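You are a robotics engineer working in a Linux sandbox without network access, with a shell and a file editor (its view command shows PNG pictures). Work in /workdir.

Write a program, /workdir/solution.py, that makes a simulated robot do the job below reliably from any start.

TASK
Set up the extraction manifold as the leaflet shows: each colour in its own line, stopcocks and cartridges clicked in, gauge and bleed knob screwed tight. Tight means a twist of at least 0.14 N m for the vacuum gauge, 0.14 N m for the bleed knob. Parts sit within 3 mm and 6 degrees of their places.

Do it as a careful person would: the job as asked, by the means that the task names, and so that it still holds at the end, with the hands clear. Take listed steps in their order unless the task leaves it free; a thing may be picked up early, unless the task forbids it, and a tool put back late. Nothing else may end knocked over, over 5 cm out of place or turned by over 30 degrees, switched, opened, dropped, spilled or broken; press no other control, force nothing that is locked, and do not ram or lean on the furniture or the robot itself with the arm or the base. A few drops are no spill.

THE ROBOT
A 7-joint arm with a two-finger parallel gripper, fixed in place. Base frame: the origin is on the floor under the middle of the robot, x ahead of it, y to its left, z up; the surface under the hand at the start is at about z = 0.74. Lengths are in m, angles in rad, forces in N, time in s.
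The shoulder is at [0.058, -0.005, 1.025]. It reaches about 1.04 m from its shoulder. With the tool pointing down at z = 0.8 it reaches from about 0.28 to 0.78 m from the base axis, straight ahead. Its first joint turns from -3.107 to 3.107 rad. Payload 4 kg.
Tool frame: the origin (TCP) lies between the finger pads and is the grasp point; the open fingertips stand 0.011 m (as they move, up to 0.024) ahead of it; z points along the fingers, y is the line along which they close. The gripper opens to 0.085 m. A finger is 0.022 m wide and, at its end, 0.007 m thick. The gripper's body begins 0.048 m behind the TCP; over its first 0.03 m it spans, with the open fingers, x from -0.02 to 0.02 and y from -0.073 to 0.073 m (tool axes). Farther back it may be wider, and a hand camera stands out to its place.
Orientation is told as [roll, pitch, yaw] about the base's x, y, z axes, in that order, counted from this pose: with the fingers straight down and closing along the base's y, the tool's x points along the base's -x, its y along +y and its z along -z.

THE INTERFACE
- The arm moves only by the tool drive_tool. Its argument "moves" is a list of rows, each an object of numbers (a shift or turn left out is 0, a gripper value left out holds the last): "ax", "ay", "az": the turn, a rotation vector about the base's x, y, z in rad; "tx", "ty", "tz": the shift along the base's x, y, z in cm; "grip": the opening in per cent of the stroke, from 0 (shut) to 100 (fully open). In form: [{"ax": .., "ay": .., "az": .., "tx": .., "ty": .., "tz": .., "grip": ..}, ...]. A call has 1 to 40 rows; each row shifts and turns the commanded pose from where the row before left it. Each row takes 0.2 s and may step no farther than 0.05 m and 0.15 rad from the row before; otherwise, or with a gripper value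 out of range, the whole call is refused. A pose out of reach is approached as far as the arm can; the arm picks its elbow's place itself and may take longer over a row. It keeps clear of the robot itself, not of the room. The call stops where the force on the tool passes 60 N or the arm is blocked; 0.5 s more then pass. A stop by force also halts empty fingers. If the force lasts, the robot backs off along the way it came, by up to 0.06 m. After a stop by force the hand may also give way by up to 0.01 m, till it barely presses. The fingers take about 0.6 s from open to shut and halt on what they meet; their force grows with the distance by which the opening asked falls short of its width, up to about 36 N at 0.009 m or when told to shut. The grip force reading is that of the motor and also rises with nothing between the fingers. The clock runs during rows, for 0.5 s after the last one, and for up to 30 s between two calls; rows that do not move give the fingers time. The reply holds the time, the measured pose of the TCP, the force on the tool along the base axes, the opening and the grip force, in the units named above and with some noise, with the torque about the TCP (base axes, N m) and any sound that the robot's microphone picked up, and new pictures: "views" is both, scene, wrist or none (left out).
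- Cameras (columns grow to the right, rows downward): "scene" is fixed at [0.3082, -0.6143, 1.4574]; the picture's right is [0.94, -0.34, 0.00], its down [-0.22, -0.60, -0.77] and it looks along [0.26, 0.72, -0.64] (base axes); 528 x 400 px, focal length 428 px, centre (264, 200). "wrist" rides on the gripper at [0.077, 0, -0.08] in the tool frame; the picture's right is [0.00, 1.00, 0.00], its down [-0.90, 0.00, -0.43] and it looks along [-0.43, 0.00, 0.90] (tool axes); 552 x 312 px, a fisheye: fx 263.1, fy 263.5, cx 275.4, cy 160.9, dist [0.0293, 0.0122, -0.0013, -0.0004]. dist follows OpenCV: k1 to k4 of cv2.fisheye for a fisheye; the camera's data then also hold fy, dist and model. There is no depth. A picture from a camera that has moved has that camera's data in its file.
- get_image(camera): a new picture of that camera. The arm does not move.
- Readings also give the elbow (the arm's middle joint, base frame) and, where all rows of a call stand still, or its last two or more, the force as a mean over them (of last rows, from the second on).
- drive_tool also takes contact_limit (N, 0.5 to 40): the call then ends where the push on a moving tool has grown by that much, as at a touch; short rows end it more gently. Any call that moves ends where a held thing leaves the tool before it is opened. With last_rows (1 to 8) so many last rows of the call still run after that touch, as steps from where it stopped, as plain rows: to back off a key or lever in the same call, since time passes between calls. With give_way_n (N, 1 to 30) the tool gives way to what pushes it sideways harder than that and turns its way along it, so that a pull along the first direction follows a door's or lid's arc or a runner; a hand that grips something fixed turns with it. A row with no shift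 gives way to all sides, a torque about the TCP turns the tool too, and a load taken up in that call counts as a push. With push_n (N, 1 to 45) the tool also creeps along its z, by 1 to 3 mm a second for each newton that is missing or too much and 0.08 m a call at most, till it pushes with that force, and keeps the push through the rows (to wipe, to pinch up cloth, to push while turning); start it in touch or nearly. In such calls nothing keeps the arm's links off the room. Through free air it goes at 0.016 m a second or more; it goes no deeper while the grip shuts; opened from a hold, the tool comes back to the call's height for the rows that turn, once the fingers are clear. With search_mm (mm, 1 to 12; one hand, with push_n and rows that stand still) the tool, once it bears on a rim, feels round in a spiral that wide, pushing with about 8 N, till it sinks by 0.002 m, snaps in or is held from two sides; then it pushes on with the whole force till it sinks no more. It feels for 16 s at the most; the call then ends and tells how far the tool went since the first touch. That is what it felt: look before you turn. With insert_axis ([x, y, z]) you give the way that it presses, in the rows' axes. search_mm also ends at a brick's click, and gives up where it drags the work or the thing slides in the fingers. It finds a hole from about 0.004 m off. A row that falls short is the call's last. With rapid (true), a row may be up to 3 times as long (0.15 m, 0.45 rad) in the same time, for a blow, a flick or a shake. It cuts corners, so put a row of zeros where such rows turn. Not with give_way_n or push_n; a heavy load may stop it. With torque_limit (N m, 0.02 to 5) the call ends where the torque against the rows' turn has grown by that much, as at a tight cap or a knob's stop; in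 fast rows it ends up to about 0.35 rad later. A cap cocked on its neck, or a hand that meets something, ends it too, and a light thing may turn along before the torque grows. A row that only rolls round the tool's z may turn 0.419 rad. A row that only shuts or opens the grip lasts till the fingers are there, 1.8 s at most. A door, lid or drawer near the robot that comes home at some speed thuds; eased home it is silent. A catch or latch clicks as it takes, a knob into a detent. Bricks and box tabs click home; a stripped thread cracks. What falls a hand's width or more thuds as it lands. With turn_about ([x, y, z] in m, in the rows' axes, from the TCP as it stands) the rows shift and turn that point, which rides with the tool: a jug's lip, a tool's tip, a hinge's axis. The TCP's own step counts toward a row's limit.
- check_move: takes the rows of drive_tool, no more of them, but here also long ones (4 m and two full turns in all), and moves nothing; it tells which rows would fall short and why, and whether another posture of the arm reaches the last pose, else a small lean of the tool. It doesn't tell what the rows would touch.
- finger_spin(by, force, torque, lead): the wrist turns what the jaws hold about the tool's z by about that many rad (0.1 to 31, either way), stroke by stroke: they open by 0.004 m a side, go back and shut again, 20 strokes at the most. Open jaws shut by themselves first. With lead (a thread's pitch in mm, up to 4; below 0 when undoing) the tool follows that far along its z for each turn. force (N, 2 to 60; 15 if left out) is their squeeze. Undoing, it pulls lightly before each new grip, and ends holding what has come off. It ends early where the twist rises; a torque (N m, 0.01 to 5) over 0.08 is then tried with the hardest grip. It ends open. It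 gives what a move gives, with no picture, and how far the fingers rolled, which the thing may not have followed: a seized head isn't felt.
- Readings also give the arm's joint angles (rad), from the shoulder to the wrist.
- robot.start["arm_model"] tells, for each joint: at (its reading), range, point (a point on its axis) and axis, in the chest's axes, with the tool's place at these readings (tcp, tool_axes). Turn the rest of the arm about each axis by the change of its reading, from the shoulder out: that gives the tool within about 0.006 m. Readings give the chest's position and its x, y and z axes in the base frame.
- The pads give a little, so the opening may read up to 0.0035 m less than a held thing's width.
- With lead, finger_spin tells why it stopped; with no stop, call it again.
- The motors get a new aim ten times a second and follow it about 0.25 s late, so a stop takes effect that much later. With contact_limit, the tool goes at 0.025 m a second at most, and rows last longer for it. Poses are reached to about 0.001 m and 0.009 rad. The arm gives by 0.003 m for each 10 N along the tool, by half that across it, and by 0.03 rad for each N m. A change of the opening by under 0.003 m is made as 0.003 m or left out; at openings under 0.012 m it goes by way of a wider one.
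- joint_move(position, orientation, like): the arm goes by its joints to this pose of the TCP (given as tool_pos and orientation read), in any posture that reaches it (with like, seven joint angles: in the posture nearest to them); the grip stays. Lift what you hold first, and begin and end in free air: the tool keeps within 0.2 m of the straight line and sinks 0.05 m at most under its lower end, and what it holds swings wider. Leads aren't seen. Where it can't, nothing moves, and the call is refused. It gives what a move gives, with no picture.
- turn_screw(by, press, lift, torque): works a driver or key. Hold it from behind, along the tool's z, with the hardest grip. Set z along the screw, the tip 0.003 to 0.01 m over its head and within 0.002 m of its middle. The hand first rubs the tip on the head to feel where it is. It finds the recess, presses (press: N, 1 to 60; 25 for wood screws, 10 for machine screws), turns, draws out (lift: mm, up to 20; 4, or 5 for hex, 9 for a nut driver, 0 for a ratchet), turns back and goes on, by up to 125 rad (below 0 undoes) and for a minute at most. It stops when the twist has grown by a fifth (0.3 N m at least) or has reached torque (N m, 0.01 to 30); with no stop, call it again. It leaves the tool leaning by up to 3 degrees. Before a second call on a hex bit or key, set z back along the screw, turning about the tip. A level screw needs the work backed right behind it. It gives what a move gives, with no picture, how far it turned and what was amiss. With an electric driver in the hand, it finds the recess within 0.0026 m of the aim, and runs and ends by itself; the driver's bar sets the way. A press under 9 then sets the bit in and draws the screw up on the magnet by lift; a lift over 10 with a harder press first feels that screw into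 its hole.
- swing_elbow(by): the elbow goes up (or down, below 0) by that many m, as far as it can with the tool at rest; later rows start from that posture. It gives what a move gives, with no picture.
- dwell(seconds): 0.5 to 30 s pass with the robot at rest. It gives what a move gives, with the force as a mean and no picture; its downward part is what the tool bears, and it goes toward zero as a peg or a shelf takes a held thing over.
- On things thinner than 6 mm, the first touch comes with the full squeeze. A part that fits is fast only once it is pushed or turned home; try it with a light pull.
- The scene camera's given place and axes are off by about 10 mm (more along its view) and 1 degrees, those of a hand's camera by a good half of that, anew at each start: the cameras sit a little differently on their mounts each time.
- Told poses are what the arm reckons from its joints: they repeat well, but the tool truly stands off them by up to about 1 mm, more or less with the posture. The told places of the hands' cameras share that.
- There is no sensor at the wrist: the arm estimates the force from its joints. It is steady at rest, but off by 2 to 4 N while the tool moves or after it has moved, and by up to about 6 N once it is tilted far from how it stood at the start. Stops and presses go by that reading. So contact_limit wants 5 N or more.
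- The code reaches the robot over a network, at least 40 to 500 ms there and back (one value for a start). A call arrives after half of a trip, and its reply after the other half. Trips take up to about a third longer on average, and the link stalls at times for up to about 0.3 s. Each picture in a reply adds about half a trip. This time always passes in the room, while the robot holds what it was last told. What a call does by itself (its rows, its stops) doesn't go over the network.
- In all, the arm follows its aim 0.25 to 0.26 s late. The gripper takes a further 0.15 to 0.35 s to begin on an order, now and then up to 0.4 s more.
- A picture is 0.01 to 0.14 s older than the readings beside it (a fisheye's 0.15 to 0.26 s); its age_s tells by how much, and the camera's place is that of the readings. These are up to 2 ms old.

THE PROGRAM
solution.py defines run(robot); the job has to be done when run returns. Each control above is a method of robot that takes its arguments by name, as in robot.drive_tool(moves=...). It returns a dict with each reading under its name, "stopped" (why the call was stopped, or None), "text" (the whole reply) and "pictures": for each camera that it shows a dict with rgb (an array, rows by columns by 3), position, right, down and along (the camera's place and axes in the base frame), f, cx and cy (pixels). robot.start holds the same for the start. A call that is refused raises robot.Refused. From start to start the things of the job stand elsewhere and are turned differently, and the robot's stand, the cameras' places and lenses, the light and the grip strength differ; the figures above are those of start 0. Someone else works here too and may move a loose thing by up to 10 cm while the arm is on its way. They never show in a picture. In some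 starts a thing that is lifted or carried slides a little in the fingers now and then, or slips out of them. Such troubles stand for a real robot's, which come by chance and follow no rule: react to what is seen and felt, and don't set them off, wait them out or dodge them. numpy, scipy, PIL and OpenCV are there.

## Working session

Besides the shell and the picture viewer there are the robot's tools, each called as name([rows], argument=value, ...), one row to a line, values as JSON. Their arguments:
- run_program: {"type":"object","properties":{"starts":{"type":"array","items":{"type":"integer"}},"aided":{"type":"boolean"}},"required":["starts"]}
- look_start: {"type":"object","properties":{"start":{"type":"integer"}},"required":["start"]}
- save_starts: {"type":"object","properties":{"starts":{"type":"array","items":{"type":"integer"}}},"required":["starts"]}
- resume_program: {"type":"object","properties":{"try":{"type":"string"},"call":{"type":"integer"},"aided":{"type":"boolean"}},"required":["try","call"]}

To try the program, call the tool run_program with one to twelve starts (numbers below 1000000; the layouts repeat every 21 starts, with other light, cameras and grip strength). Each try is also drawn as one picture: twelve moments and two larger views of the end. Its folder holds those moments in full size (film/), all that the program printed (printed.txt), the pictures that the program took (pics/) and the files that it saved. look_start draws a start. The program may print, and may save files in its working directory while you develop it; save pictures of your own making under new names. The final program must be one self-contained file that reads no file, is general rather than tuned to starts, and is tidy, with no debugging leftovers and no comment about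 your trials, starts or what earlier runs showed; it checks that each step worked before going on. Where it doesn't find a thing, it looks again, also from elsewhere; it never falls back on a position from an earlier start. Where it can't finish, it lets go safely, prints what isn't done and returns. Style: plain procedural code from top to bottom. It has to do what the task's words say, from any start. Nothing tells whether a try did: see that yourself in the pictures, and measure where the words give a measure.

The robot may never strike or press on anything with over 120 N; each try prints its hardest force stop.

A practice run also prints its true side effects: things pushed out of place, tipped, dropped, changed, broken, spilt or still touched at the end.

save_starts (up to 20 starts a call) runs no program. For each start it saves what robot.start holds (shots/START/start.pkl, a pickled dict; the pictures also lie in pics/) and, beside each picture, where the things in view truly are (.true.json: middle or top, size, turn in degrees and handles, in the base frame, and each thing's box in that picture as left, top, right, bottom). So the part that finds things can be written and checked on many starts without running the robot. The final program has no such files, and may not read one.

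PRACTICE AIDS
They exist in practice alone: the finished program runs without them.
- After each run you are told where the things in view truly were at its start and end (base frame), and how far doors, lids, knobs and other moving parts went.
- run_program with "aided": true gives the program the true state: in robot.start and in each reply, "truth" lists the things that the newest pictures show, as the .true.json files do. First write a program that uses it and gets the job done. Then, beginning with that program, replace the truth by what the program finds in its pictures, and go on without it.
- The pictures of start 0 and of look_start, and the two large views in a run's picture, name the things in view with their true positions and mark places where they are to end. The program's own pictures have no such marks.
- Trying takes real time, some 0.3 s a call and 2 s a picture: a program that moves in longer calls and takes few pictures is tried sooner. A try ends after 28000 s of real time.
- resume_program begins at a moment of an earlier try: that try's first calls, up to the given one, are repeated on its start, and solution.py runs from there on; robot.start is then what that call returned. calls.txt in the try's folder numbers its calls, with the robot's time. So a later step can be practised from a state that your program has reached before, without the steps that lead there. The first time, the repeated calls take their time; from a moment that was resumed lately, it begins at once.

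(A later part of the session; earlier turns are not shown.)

run_program(starts=[7015,8000,8001,8002,8003,8004,8005,8006,8007,8008,8009,8010])

```text
start 7015: the program ran to its end; ended at 2419 s after 894 calls; force stops 0; side effects: none; picture: runs/082_start7015/film.png
truly, at the start (base frame, m): glass vacuum chamber middle [0.625, 0.134, 0.794], turned 93.0 degrees; tube carrier middle [0.423, 0.336, 0.783], turned 97.0 degrees; chamber lid middle [0.414, 0.141, 0.76], turned 16.0 degrees; collection tube middle [0.671, 0.412, 0.784], turned -79.0 degrees; sample cup middle [0.43, -0.087, 0.764], turned 36.0 degrees; collection tube middle [0.653, 0.502, 0.784], turned -79.0 degrees; sample cup middle [0.516, -0.172, 0.764], turned 167.0 degrees; collection tube middle [0.68, 0.367, 0.784], turned -79.0 degrees; sample cup middle [0.638, -0.277, 0.764], turned -160.0 degrees; collection tube middle [0.662, 0.457, 0.784], turned -79.0 degrees; sample cup middle [0.598, -0.373, 0.764], turned 24.0 degrees; stopcock middle [0.659, -0.029, 0.746], turned 47.0 degrees; sorbent cartridge middle [0.633, 0.358, 0.779], turned -79.0 degrees; stopcock middle [0.534, -0.096, 0.746], turned 26.0 degrees; sorbent cartridge middle [0.624, 0.403, 0.779], turned -79.0 degrees; stopcock middle [0.439, -0.002, 0.746], turned -59.0 degrees
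truly, at the end (base frame, m): glass vacuum chamber middle [0.622, 0.145, 0.794], turned 92.0 degrees; tube carrier middle [0.633, 0.115, 0.794], turned 91.0 degrees; chamber lid middle [0.633, 0.115, 0.861], turned 92.0 degrees; sample cup middle [0.635, 0.083, 0.969], turned 142.0 degrees; sample cup middle [0.631, 0.187, 0.969], turned -86.0 degrees; sample cup middle [0.635, 0.044, 0.969], turned -113.0 degrees; sample cup middle [0.632, 0.148, 0.969], turned 56.0 degrees; stopcock middle [0.639, 0.043, 0.879], turned 91.0 degrees; sorbent cartridge middle [0.635, 0.043, 0.924], turned -136.0 degrees; stopcock middle [0.637, 0.083, 0.879], turned 93.0 degrees; sorbent cartridge middle [0.634, 0.083, 0.924], turned -75.0 degrees; stopcock middle [0.635, 0.147, 0.879], turned 92.0 degrees; sorbent cartridge middle [0.632, 0.147, 0.924], turned -131.0 degrees; stopcock middle [0.634, 0.187, 0.879], turned 92.0 degrees; sorbent cartridge middle [0.631, 0.187, 0.924], turned -43.0 degrees; vacuum gauge middle [0.595, 0.273, 0.836], turned -148.0 degrees
Trouble while placing the chamber: it slipped out of the fingers.
Trouble with the gauge: it slipped out of the fingers.
The manifold is set up.

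start 8000: the program ran to its end; ended at 2528 s after 1025 calls; force stops 0; side effects: none; picture: runs/082_start8000/film.png
truly, at the start (base frame, m): glass vacuum chamber middle [0.716, 0.192, 0.794], turned 0.0 degrees; tube carrier middle [0.384, 0.38, 0.783], turned -125.0 degrees; chamber lid middle [0.394, 0.173, 0.76], turned -156.0 degrees; collection tube middle [0.599, 0.426, 0.784], turned -78.0 degrees; sample cup middle [0.337, -0.048, 0.764], turned 146.0 degrees; collection tube middle [0.579, 0.516, 0.784], turned -78.0 degrees; sample cup middle [0.469, -0.078, 0.764], turned -102.0 degrees; collection tube middle [0.609, 0.381, 0.784], turned -78.0 degrees; sample cup middle [0.654, -0.006, 0.764], turned 87.0 degrees; collection tube middle [0.589, 0.471, 0.784], turned -78.0 degrees; sample cup middle [0.676, -0.216, 0.764], turned -23.0 degrees; stopcock middle [0.578, 0.076, 0.746], turned 56.0 degrees; sorbent cartridge middle [0.562, 0.371, 0.779], turned -78.0 degrees; stopcock middle [0.689, -0.177, 0.746], turned -75.0 degrees; sorbent cartridge middle [0.552, 0.416, 0.779], turned -78.0 degrees; stopcock middle [0.642, -0.308, 0.746], turned 52.0 degrees
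truly, at the end (base frame, m): glass vacuum chamber middle [0.561, 0.19, 0.794], turned 0.0 degrees; tube carrier middle [0.528, 0.18, 0.794], turned 0.0 degrees; chamber lid middle [0.528, 0.181, 0.861], turned 0.0 degrees; sample cup middle [0.602, 0.181, 0.969], turned 161.0 degrees; sample cup middle [0.561, 0.181, 0.969], turned -72.0 degrees; sample cup middle [0.497, 0.181, 0.969], turned 86.0 degrees; sample cup middle [0.457, 0.182, 0.969], turned 141.0 degrees; stopcock middle [0.456, 0.178, 0.879], turned 0.0 degrees; sorbent cartridge middle [0.457, 0.182, 0.924], turned -121.0 degrees; stopcock middle [0.496, 0.178, 0.879], turned 0.0 degrees; sorbent cartridge middle [0.497, 0.181, 0.924], turned -122.0 degrees; stopcock middle [0.561, 0.178, 0.879], turned 0.0 degrees; sorbent cartridge middle [0.561, 0.181, 0.924], turned 69.0 degrees; stopcock middle [0.6, 0.177, 0.879], turned 0.0 degrees; sorbent cartridge middle [0.601, 0.181, 0.924], turned -104.0 degrees; vacuum gauge middle [0.69, 0.213, 0.836], turned -72.0 degrees
Trouble with the cartridge of the green line: it doesn't go in.
The manifold is set up.

start 8001: the program ran to its end; ended at 2576 s after 981 calls; force stops 0; side effects: none; picture: runs/082_start8001/film.png
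truly, at the start (base frame, m): glass vacuum chamber middle [0.71, 0.253, 0.794], turned -5.0 degrees; tube carrier middle [0.412, 0.443, 0.783], turned 34.0 degrees; chamber lid middle [0.4, 0.221, 0.76], turned -104.0 degrees; collection tube middle [0.609, 0.431, 0.784], turned -91.0 degrees; sample cup middle [0.482, -0.249, 0.764], turned -78.0 degrees; collection tube middle [0.611, 0.523, 0.784], turned -91.0 degrees; sample cup middle [0.357, -0.059, 0.764], turned -176.0 degrees; collection tube middle [0.608, 0.385, 0.784], turned -91.0 degrees; sample cup middle [0.507, 0.013, 0.764], turned 62.0 degrees; collection tube middle [0.61, 0.477, 0.784], turned -91.0 degrees; sample cup middle [0.597, -0.285, 0.764], turned 108.0 degrees; stopcock middle [0.662, -0.04, 0.746], turned -13.0 degrees; sorbent cartridge middle [0.56, 0.386, 0.779], turned -91.0 degrees; stopcock middle [0.599, 0.015, 0.746], turned 122.0 degrees; sorbent cartridge middle [0.561, 0.432, 0.779], turned -91.0 degrees; stopcock middle [0.615, -0.225, 0.746], turned -94.0 degrees
truly, at the end (base frame, m): glass vacuum chamber middle [0.57, 0.18, 0.794], turned 56.0 degrees; tube carrier middle [0.558, 0.148, 0.794], turned 56.0 degrees; chamber lid middle [0.559, 0.149, 0.861], turned 56.0 degrees; sample cup middle [0.542, 0.122, 0.969], turned 9.0 degrees; sample cup middle [0.6, 0.208, 0.969], turned -105.0 degrees; sample cup middle [0.52, 0.089, 0.969], turned -150.0 degrees; sample cup middle [0.578, 0.175, 0.969], turned 89.0 degrees; stopcock middle [0.522, 0.087, 0.879], turned 55.0 degrees; sorbent cartridge middle [0.519, 0.089, 0.924], turned -138.0 degrees; stopcock middle [0.544, 0.12, 0.879], turned 56.0 degrees; sorbent cartridge middle [0.542, 0.122, 0.924], turned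 -123.0 degrees; stopcock middle [0.58, 0.173, 0.879], turned 57.0 degrees; sorbent cartridge middle [0.577, 0.175, 0.924], turned -138.0 degrees; vacuum gauge middle [0.622, 0.299, 0.836], turned -44.0 degrees; bleed knob middle [0.679, 0.261, 0.835], turned 25.0 degrees
Trouble with the gauge: it slipped out of the fingers.
The manifold is set up.

start 8002: the program ran to its end; ended at 2281 s after 881 calls; force stops 0; side effects: none; picture: runs/082_start8002/film.png
truly, at the start (base frame, m): glass vacuum chamber middle [0.625, 0.134, 0.794], turned 93.0 degrees; tube carrier middle [0.423, 0.336, 0.783], turned 97.0 degrees; chamber lid middle [0.414, 0.141, 0.76], turned 16.0 degrees; collection tube middle [0.671, 0.412, 0.784], turned -79.0 degrees; sample cup middle [0.43, -0.087, 0.764], turned 36.0 degrees; collection tube middle [0.653, 0.502, 0.784], turned -79.0 degrees; sample cup middle [0.516, -0.172, 0.764], turned 167.0 degrees; collection tube middle [0.68, 0.367, 0.784], turned -79.0 degrees; sample cup middle [0.638, -0.277, 0.764], turned -160.0 degrees; collection tube middle [0.662, 0.457, 0.784], turned -79.0 degrees; sample cup middle [0.598, -0.373, 0.764], turned 24.0 degrees; stopcock middle [0.659, -0.029, 0.746], turned 47.0 degrees; sorbent cartridge middle [0.633, 0.358, 0.779], turned -79.0 degrees; stopcock middle [0.534, -0.096, 0.746], turned 26.0 degrees; sorbent cartridge middle [0.624, 0.403, 0.779], turned -79.0 degrees; stopcock middle [0.439, -0.002, 0.746], turned -59.0 degrees
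truly, at the end (base frame, m): glass vacuum chamber middle [0.622, 0.148, 0.794], turned 92.0 degrees; tube carrier middle [0.633, 0.118, 0.794], turned 92.0 degrees; chamber lid middle [0.633, 0.118, 0.861], turned 92.0 degrees; sample cup middle [0.63, 0.19, 0.969], turned -140.0 degrees; sample cup middle [0.632, 0.15, 0.969], turned -160.0 degrees; sample cup middle [0.636, 0.046, 0.969], turned -112.0 degrees; sample cup middle [0.634, 0.085, 0.969], turned 41.0 degrees; stopcock middle [0.639, 0.046, 0.879], turned 91.0 degrees; sorbent cartridge middle [0.636, 0.046, 0.924], turned -135.0 degrees; stopcock middle [0.638, 0.086, 0.879], turned 93.0 degrees; sorbent cartridge middle [0.634, 0.086, 0.924], turned -75.0 degrees; stopcock middle [0.635, 0.15, 0.879], turned 93.0 degrees; sorbent cartridge middle [0.632, 0.15, 0.924], turned -148.0 degrees; stopcock middle [0.633, 0.19, 0.879], turned 93.0 degrees; sorbent cartridge middle [0.63, 0.19, 0.924], turned -43.0 degrees; vacuum gauge middle [0.594, 0.276, 0.836], turned -153.0 degrees
Trouble with the stopcock of the yellow line: it slipped out of the fingers.
The manifold is set up.

start 8003: the program ran to its end; ended at 2043 s after 747 calls; force stops 0; side effects: none; picture: runs/082_start8003/film.png
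truly, at the start (base frame, m): glass vacuum chamber middle [0.637, 0.107, 0.794], turned -90.0 degrees; tube carrier middle [0.449, 0.374, 0.783], turned -165.0 degrees; chamber lid middle [0.437, 0.128, 0.76], turned -177.0 degrees; collection tube middle [0.677, 0.361, 0.784], turned -102.0 degrees; sample cup middle [0.432, -0.022, 0.764], turned 119.0 degrees; collection tube middle [0.696, 0.451, 0.784], turned -102.0 degrees; sample cup middle [0.485, -0.269, 0.764], turned -14.0 degrees; collection tube middle [0.668, 0.316, 0.784], turned -102.0 degrees; sample cup middle [0.711, -0.34, 0.764], turned -29.0 degrees; collection tube middle [0.686, 0.406, 0.784], turned -102.0 degrees; sample cup middle [0.542, -0.362, 0.764], turned -110.0 degrees; stopcock middle [0.597, -0.09, 0.746], turned -176.0 degrees; sorbent cartridge middle [0.621, 0.325, 0.779], turned -102.0 degrees; stopcock middle [0.5, -0.214, 0.746], turned 149.0 degrees; sorbent cartridge middle [0.63, 0.371, 0.779], turned -102.0 degrees; stopcock middle [0.713, -0.243, 0.746], turned -35.0 degrees
truly, at the end (base frame, m): glass vacuum chamber middle [0.637, 0.107, 0.794], turned -91.0 degrees; tube carrier middle [0.629, 0.137, 0.794], turned -90.0 degrees; chamber lid middle [0.628, 0.137, 0.861], turned -91.0 degrees; sample cup middle [0.627, 0.065, 0.969], turned -167.0 degrees; sample cup middle [0.629, 0.169, 0.969], turned 105.0 degrees; sample cup middle [0.628, 0.21, 0.969], turned 15.0 degrees; sample cup middle [0.628, 0.105, 0.969], turned -65.0 degrees; stopcock middle [0.625, 0.209, 0.879], turned -91.0 degrees; sorbent cartridge middle [0.628, 0.209, 0.924], turned -121.0 degrees; stopcock middle [0.625, 0.169, 0.879], turned -90.0 degrees; sorbent cartridge middle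 [0.628, 0.169, 0.924], turned -76.0 degrees; stopcock middle [0.624, 0.105, 0.879], turned -91.0 degrees; sorbent cartridge middle [0.628, 0.105, 0.924], turned -106.0 degrees; stopcock middle [0.624, 0.065, 0.879], turned -91.0 degrees; sorbent cartridge middle [0.627, 0.065, 0.924], turned -62.0 degrees; vacuum gauge middle [0.659, -0.022, 0.836], turned -18.0 degrees
The manifold is set up.

start 8004: the program ran to its end; ended at 2224 s after 793 calls; force stops 0; side effects: none; picture: runs/082_start8004/film.png
truly, at the start (base frame, m): glass vacuum chamber middle [0.66, 0.138, 0.794], turned 81.0 degrees; tube carrier middle [0.45, 0.391, 0.783], turned -143.0 degrees; chamber lid middle [0.445, 0.195, 0.76], turned 9.0 degrees; collection tube middle [0.663, 0.405, 0.784], turned -118.0 degrees; sample cup middle [0.418, -0.25, 0.764], turned 25.0 degrees; collection tube middle [0.705, 0.487, 0.784], turned -118.0 degrees; sample cup middle [0.536, 0.041, 0.764], turned 56.0 degrees; collection tube middle [0.641, 0.364, 0.784], turned -118.0 degrees; sample cup middle [0.722, -0.242, 0.764], turned -118.0 degrees; collection tube middle [0.684, 0.446, 0.784], turned -118.0 degrees; sample cup middle [0.405, 0.087, 0.764], turned 61.0 degrees; stopcock middle [0.541, -0.156, 0.746], turned -150.0 degrees; sorbent cartridge middle [0.599, 0.387, 0.779], turned -118.0 degrees; stopcock middle [0.745, -0.149, 0.746], turned -25.0 degrees; sorbent cartridge middle [0.62, 0.427, 0.779], turned -118.0 degrees; stopcock middle [0.562, -0.206, 0.746], turned 145.0 degrees
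truly, at the end (base frame, m): glass vacuum chamber middle [0.634, 0.125, 0.794], turned 89.0 degrees; tube carrier middle [0.641, 0.093, 0.794], turned 89.0 degrees; chamber lid middle [0.643, 0.094, 0.861], turned 89.0 degrees; sample cup middle [0.644, 0.166, 0.969], turned 130.0 degrees; sample cup middle [0.642, 0.062, 0.969], turned -5.0 degrees; sample cup middle [0.641, 0.022, 0.969], turned -119.0 degrees; sample cup middle [0.643, 0.126, 0.969], turned 60.0 degrees; stopcock middle [0.645, 0.022, 0.879], turned 89.0 degrees; sorbent cartridge middle [0.641, 0.022, 0.924], turned -150.0 degrees; stopcock middle [0.646, 0.062, 0.879], turned 90.0 degrees; sorbent cartridge middle [0.642, 0.062, 0.924], turned -75.0 degrees; stopcock middle [0.647, 0.126, 0.879], turned 89.0 degrees; sorbent cartridge middle [0.643, 0.126, 0.924], turned -166.0 degrees; stopcock middle [0.647, 0.166, 0.879], turned 91.0 degrees; sorbent cartridge middle [0.644, 0.166, 0.924], turned -76.0 degrees; vacuum gauge middle [0.613, 0.254, 0.836], turned 140.0 degrees
The manifold is set up.

start 8005: the program ran to its end; ended at 2252 s after 799 calls; force stops 0; side effects: none; picture: runs/082_start8005/film.png
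truly, at the start (base frame, m): glass vacuum chamber middle [0.656, 0.146, 0.794], turned -82.0 degrees; tube carrier middle [0.422, 0.274, 0.783], turned -179.0 degrees; chamber lid middle [0.437, 0.12, 0.76], turned 157.0 degrees; collection tube middle [0.57, 0.419, 0.784], turned -88.0 degrees; sample cup middle [0.731, -0.202, 0.764], turned -35.0 degrees; collection tube middle [0.566, 0.511, 0.784], turned -88.0 degrees; sample cup middle [0.456, -0.039, 0.764], turned 49.0 degrees; collection tube middle [0.572, 0.373, 0.784], turned -88.0 degrees; sample cup middle [0.544, -0.065, 0.764], turned -40.0 degrees; collection tube middle [0.568, 0.465, 0.784], turned -88.0 degrees; sample cup middle [0.544, -0.166, 0.764], turned -130.0 degrees; stopcock middle [0.625, -0.281, 0.746], turned 29.0 degrees; sorbent cartridge middle [0.524, 0.371, 0.779], turned -88.0 degrees; stopcock middle [0.501, -0.109, 0.746], turned 26.0 degrees; sorbent cartridge middle [0.522, 0.417, 0.779], turned -88.0 degrees; stopcock middle [0.56, -0.316, 0.746], turned -143.0 degrees
truly, at the end (base frame, m): glass vacuum chamber middle [0.656, 0.146, 0.794], turned -82.0 degrees; tube carrier middle [0.644, 0.176, 0.794], turned -81.0 degrees; chamber lid middle [0.642, 0.176, 0.861], turned -81.0 degrees; sample cup middle [0.638, 0.209, 0.969], turned 65.0 degrees; sample cup middle [0.653, 0.106, 0.969], turned 147.0 degrees; sample cup middle [0.647, 0.145, 0.969], turned -16.0 degrees; sample cup middle [0.632, 0.248, 0.969], turned -90.0 degrees; stopcock middle [0.628, 0.247, 0.879], turned -81.0 degrees; sorbent cartridge middle [0.632, 0.248, 0.924], turned -125.0 degrees; stopcock middle [0.634, 0.207, 0.879], turned -81.0 degrees; sorbent cartridge middle [0.638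, 0.208, 0.924], turned -65.0 degrees; stopcock middle [0.644, 0.144, 0.879], turned -81.0 degrees; sorbent cartridge middle [0.647, 0.145, 0.924], turned -19.0 degrees; stopcock middle [0.65, 0.105, 0.879], turned -81.0 degrees; sorbent cartridge middle [0.653, 0.106, 0.924], turned -68.0 degrees; vacuum gauge middle [0.698, 0.022, 0.836], turned -11.0 degrees
The manifold is set up.

start 8006: the program ran to its end; ended at 2392 s after 897 calls; force stops 0; side effects: none; picture: runs/082_start8006/film.png
truly, at the start (base frame, m): glass vacuum chamber middle [0.609, 0.083, 0.794], turned 85.0 degrees; tube carrier middle [0.426, 0.342, 0.783], turned 135.0 degrees; chamber lid middle [0.35, 0.096, 0.76], turned -103.0 degrees; collection tube middle [0.694, 0.357, 0.784], turned -77.0 degrees; sample cup middle [0.487, -0.114, 0.764], turned -179.0 degrees; collection tube middle [0.674, 0.447, 0.784], turned -77.0 degrees; sample cup middle [0.646, -0.375, 0.764], turned 21.0 degrees; collection tube middle [0.704, 0.312, 0.784], turned -77.0 degrees; sample cup middle [0.687, -0.248, 0.754], turned -65.0 degrees; collection tube middle [0.684, 0.402, 0.784], turned -77.0 degrees; sample cup middle [0.488, -0.274, 0.764], turned 106.0 degrees; stopcock middle [0.461, -0.189, 0.746], turned -66.0 degrees; sorbent cartridge middle [0.657, 0.302, 0.779], turned -77.0 degrees; stopcock middle [0.421, -0.084, 0.75], turned 85.0 degrees; sorbent cartridge middle [0.647, 0.347, 0.779], turned -77.0 degrees; stopcock middle [0.379, -0.076, 0.75], turned 124.0 degrees
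truly, at the end (base frame, m): glass vacuum chamber middle [0.609, 0.083, 0.794], turned 85.0 degrees; tube carrier middle [0.614, 0.051, 0.794], turned 85.0 degrees; chamber lid middle [0.614, 0.051, 0.861], turned 85.0 degrees; sample cup middle [0.609, -0.02, 0.969], turned -169.0 degrees; sample cup middle [0.612, 0.019, 0.969], turned 166.0 degrees; sample cup middle [0.621, 0.124, 0.969], turned -128.0 degrees; sample cup middle [0.618, 0.085, 0.969], turned 145.0 degrees; stopcock middle [0.612, -0.021, 0.879], turned 85.0 degrees; sorbent cartridge middle [0.608, -0.02, 0.924], turned -140.0 degrees; stopcock middle [0.615, 0.019, 0.879], turned 84.0 degrees; sorbent cartridge middle [0.612, 0.02, 0.924], turned -81.0 degrees; stopcock middle [0.621, 0.083, 0.879], turned 85.0 degrees; sorbent cartridge middle [0.618, 0.084, 0.924], turned -137.0 degrees; stopcock middle [0.624, 0.123, 0.879], turned 85.0 degrees; sorbent cartridge middle [0.621, 0.123, 0.924], turned -35.0 degrees; vacuum gauge middle [0.598, 0.214, 0.836], turned -51.0 degrees
The manifold is set up.

start 8007: the program ran to its end; ended at 2243 s after 882 calls; force stops 0; side effects: none; picture: runs/082_start8007/film.png
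truly, at the start (base frame, m): glass vacuum chamber middle [0.727, 0.208, 0.794], turned -10.0 degrees; tube carrier middle [0.393, 0.429, 0.783], turned 15.0 degrees; chamber lid middle [0.497, 0.212, 0.76], turned -89.0 degrees; collection tube middle [0.655, 0.408, 0.784], turned -113.0 degrees; sample cup middle [0.505, -0.063, 0.764], turned -179.0 degrees; collection tube middle [0.691, 0.493, 0.784], turned -113.0 degrees; sample cup middle [0.464, -0.131, 0.764], turned 134.0 degrees; collection tube middle [0.637, 0.366, 0.784], turned -113.0 degrees; sample cup middle [0.439, -0.272, 0.764], turned -144.0 degrees; collection tube middle [0.673, 0.45, 0.784], turned -113.0 degrees; sample cup middle [0.64, -0.322, 0.764], turned 133.0 degrees; stopcock middle [0.358, 0.12, 0.746], turned -125.0 degrees; sorbent cartridge middle [0.593, 0.385, 0.779], turned -113.0 degrees; stopcock middle [0.596, -0.312, 0.746], turned -28.0 degrees; sorbent cartridge middle [0.611, 0.427, 0.779], turned -113.0 degrees; stopcock middle [0.652, 0.029, 0.746], turned 139.0 degrees
truly, at the end (base frame, m): glass vacuum chamber middle [0.571, 0.202, 0.794], turned -11.0 degrees; tube carrier middle [0.539, 0.199, 0.794], turned -11.0 degrees; chamber lid middle [0.539, 0.199, 0.861], turned -11.0 degrees; sample cup middle [0.508, 0.206, 0.969], turned -162.0 degrees; sample cup middle [0.611, 0.186, 0.969], turned 153.0 degrees; sample cup middle [0.57, 0.193, 0.969], turned -95.0 degrees; sample cup middle [0.469, 0.214, 0.969], turned -149.0 degrees; sorbent cartridge middle [0.469, 0.214, 0.924], turned -116.0 degrees; sorbent cartridge middle [0.508, 0.206, 0.924], turned -144.0 degrees; stopcock middle [0.57, 0.19, 0.879], turned -12.0 degrees; sorbent cartridge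 middle [0.571, 0.193, 0.924], turned -117.0 degrees; sorbent cartridge middle [0.611, 0.186, 0.924], turned -161.0 degrees; vacuum gauge middle [0.702, 0.2, 0.836], turned 14.0 degrees; bleed knob middle [0.688, 0.133, 0.835], turned -31.0 degrees
Trouble with the stopcock of the green line: it slipped out of the fingers.
Trouble with the stopcock of the green line: the fingers missed it.
The manifold is set up.

start 8008: the program ran to its end; ended at 2369 s after 821 calls; force stops 0; side effects: none; picture: runs/082_start8008/film.png
truly, at the start (base frame, m): glass vacuum chamber middle [0.597, 0.188, 0.794], turned 82.0 degrees; tube carrier middle [0.399, 0.443, 0.783], turned 7.0 degrees; chamber lid middle [0.45, 0.21, 0.76], turned -90.0 degrees; collection tube middle [0.607, 0.437, 0.784], turned -116.0 degrees; sample cup middle [0.326, -0.047, 0.764], turned 17.0 degrees; collection tube middle [0.648, 0.52, 0.784], turned -116.0 degrees; sample cup middle [0.486, -0.18, 0.764], turned -123.0 degrees; collection tube middle [0.587, 0.396, 0.784], turned -116.0 degrees; sample cup middle [0.514, -0.054, 0.764], turned 66.0 degrees; collection tube middle [0.628, 0.478, 0.784], turned -116.0 degrees; sample cup middle [0.675, -0.081, 0.764], turned 108.0 degrees; stopcock middle [0.549, -0.006, 0.746], turned -133.0 degrees; sorbent cartridge middle [0.544, 0.417, 0.779], turned -116.0 degrees; stopcock middle [0.471, -0.103, 0.746], turned 47.0 degrees; sorbent cartridge middle [0.564, 0.458, 0.779], turned -116.0 degrees; stopcock middle [0.396, 0.052, 0.746], turned 27.0 degrees
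truly, at the end (base frame, m): glass vacuum chamber middle [0.599, 0.171, 0.794], turned 95.0 degrees; tube carrier middle [0.61, 0.139, 0.794], turned 95.0 degrees; chamber lid middle [0.611, 0.14, 0.861], turned 95.0 degrees; collection tube middle [0.616, 0.068, 0.797], turned 110.0 degrees; sample cup middle [0.608, 0.172, 0.969], turned 52.0 degrees; collection tube middle [0.613, 0.107, 0.797], turned -70.0 degrees; sample cup middle [0.617, 0.069, 0.969], turned -88.0 degrees; collection tube middle [0.607, 0.171, 0.797], turned -55.0 degrees; sample cup middle [0.614, 0.108, 0.969], turned 161.0 degrees; collection tube middle [0.605, 0.212, 0.797], turned -70.0 degrees; sample cup middle [0.604, 0.211, 0.969], turned -97.0 degrees; stopcock middle [0.621, 0.069, 0.879], turned 95.0 degrees; sorbent cartridge middle [0.617, 0.069, 0.924], turned -160.0 degrees; stopcock middle [0.617, 0.109, 0.879], turned 96.0 degrees; sorbent cartridge middle [0.614, 0.109, 0.924], turned -86.0 degrees; stopcock middle [0.611, 0.173, 0.879], turned 95.0 degrees
The manifold is set up.

start 8009: the program ran to its end; ended at 2280 s after 855 calls; force stops 0; side effects: none; picture: runs/082_start8009/film.png
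truly, at the start (base frame, m): glass vacuum chamber middle [0.644, 0.093, 0.794], turned -91.0 degrees; tube carrier middle [0.474, 0.397, 0.783], turned 142.0 degrees; chamber lid middle [0.421, 0.158, 0.76], turned 45.0 degrees; collection tube middle [0.704, 0.342, 0.784], turned -94.0 degrees; sample cup middle [0.612, -0.379, 0.764], turned -128.0 degrees; collection tube middle [0.711, 0.434, 0.784], turned -94.0 degrees; sample cup middle [0.713, -0.371, 0.764], turned 43.0 degrees; collection tube middle [0.7, 0.296, 0.784], turned -94.0 degrees; sample cup middle [0.509, -0.019, 0.764], turned 16.0 degrees; collection tube middle [0.708, 0.388, 0.784], turned -94.0 degrees; sample cup middle [0.401, -0.221, 0.764], turned 78.0 degrees; stopcock middle [0.655, -0.317, 0.746], turned 64.0 degrees; sorbent cartridge middle [0.653, 0.3, 0.779], turned -94.0 degrees; stopcock middle [0.698, -0.284, 0.746], turned -156.0 degrees; sorbent cartridge middle [0.656, 0.346, 0.779], turned -94.0 degrees; stopcock middle [0.674, -0.107, 0.746], turned -151.0 degrees
truly, at the end (base frame, m): glass vacuum chamber middle [0.642, 0.103, 0.794], turned -92.0 degrees; tube carrier middle [0.635, 0.136, 0.794], turned -92.0 degrees; chamber lid middle [0.635, 0.134, 0.861], turned -92.0 degrees; sample cup middle [0.637, 0.207, 0.969], turned -176.0 degrees; sample cup middle [0.636, 0.167, 0.969], turned 162.0 degrees; sample cup middle [0.634, 0.102, 0.969], turned 89.0 degrees; sample cup middle [0.633, 0.062, 0.969], turned -164.0 degrees; stopcock middle [0.634, 0.206, 0.879], turned -91.0 degrees; sorbent cartridge middle [0.637, 0.206, 0.924], turned -153.0 degrees; stopcock middle [0.633, 0.166, 0.879], turned -91.0 degrees; sorbent cartridge middle [0.636,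 0.167, 0.924], turned -79.0 degrees; stopcock middle [0.631, 0.103, 0.879], turned -92.0 degrees; sorbent cartridge middle [0.634, 0.102, 0.924], turned -134.0 degrees; stopcock middle [0.629, 0.063, 0.879], turned -92.0 degrees; sorbent cartridge middle [0.633, 0.062, 0.924], turned -62.0 degrees; vacuum gauge middle [0.661, -0.026, 0.836], turned -72.0 degrees
The manifold is set up.

start 8010: the program ran to its end; ended at 2174 s after 846 calls; force stops 0; side effects: none; picture: runs/082_start8010/film.png
truly, at the start (base frame, m): glass vacuum chamber middle [0.6, 0.111, 0.794], turned -86.0 degrees; tube carrier middle [0.461, 0.4, 0.783], turned 119.0 degrees; chamber lid middle [0.363, 0.16, 0.76], turned 83.0 degrees; collection tube middle [0.7, 0.367, 0.784], turned -74.0 degrees; sample cup middle [0.472, 0.211, 0.764], turned -10.0 degrees; collection tube middle [0.675, 0.456, 0.784], turned -74.0 degrees; sample cup middle [0.466, 0.029, 0.764], turned 34.0 degrees; collection tube middle [0.712, 0.323, 0.784], turned -74.0 degrees; sample cup middle [0.654, -0.189, 0.764], turned -175.0 degrees; collection tube middle [0.687, 0.412, 0.784], turned -74.0 degrees; sample cup middle [0.415, -0.15, 0.764], turned -173.0 degrees; stopcock middle [0.416, -0.067, 0.746], turned 155.0 degrees; sorbent cartridge middle [0.666, 0.31, 0.779], turned -74.0 degrees; stopcock middle [0.486, -0.052, 0.746], turned 76.0 degrees; sorbent cartridge middle [0.654, 0.354, 0.779], turned -74.0 degrees; stopcock middle [0.656, -0.259, 0.746], turned 91.0 degrees
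truly, at the end (base frame, m): glass vacuum chamber middle [0.6, 0.111, 0.794], turned -86.0 degrees; tube carrier middle [0.588, 0.141, 0.794], turned -86.0 degrees; chamber lid middle [0.589, 0.141, 0.861], turned -86.0 degrees; sample cup middle [0.587, 0.173, 0.969], turned -66.0 degrees; sample cup middle [0.595, 0.07, 0.969], turned -126.0 degrees; sample cup middle [0.584, 0.213, 0.969], turned -113.0 degrees; sample cup middle [0.592, 0.11, 0.969], turned -124.0 degrees; stopcock middle [0.581, 0.213, 0.879], turned -86.0 degrees; sorbent cartridge middle [0.584, 0.213, 0.924], turned -129.0 degrees; stopcock middle [0.584, 0.173, 0.879], turned -86.0 degrees; sorbent cartridge middle [0.587, 0.173, 0.924], turned -84.0 degrees; stopcock middle [0.588, 0.109, 0.879], turned -86.0 degrees; sorbent cartridge middle [0.592, 0.109, 0.924], turned -129.0 degrees; stopcock middle [0.591, 0.069, 0.879], turned -86.0 degrees; sorbent cartridge middle [0.595, 0.069, 0.924], turned -42.0 degrees; vacuum gauge middle [0.632, -0.016, 0.836], turned 153.0 degrees
The manifold is set up.
```

```bash
cd /workdir && cat endv.py && python3 endv.py 082 -1
```

```text
import sys,glob,cv2,numpy as np
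run=sys.argv[1]; k=int(sys.argv[2]) if len(sys.argv)>2 else -2
ims=[]
for d in sorted(glob.glob(f'runs/{run}_start*')):
    fs=sorted(glob.glob(d+'/pics/*wrist.png'),key=lambda f:int(f.split('/')[-1].split('_')[0]))
    im=cv2.imread(fs[k]); im=im[0:270,60:490].copy()
    cv2.putText(im,d[-4:],(3,14),0,0.5,(255,0,255),1); ims.append(im)
while len(ims)%3: ims.append(np.zeros_like(ims[0]))
cv2.imwrite('v/m.png',np.vstack([np.hstack(ims[i:i+3]) for i in range(0,len(ims),3)]))
```

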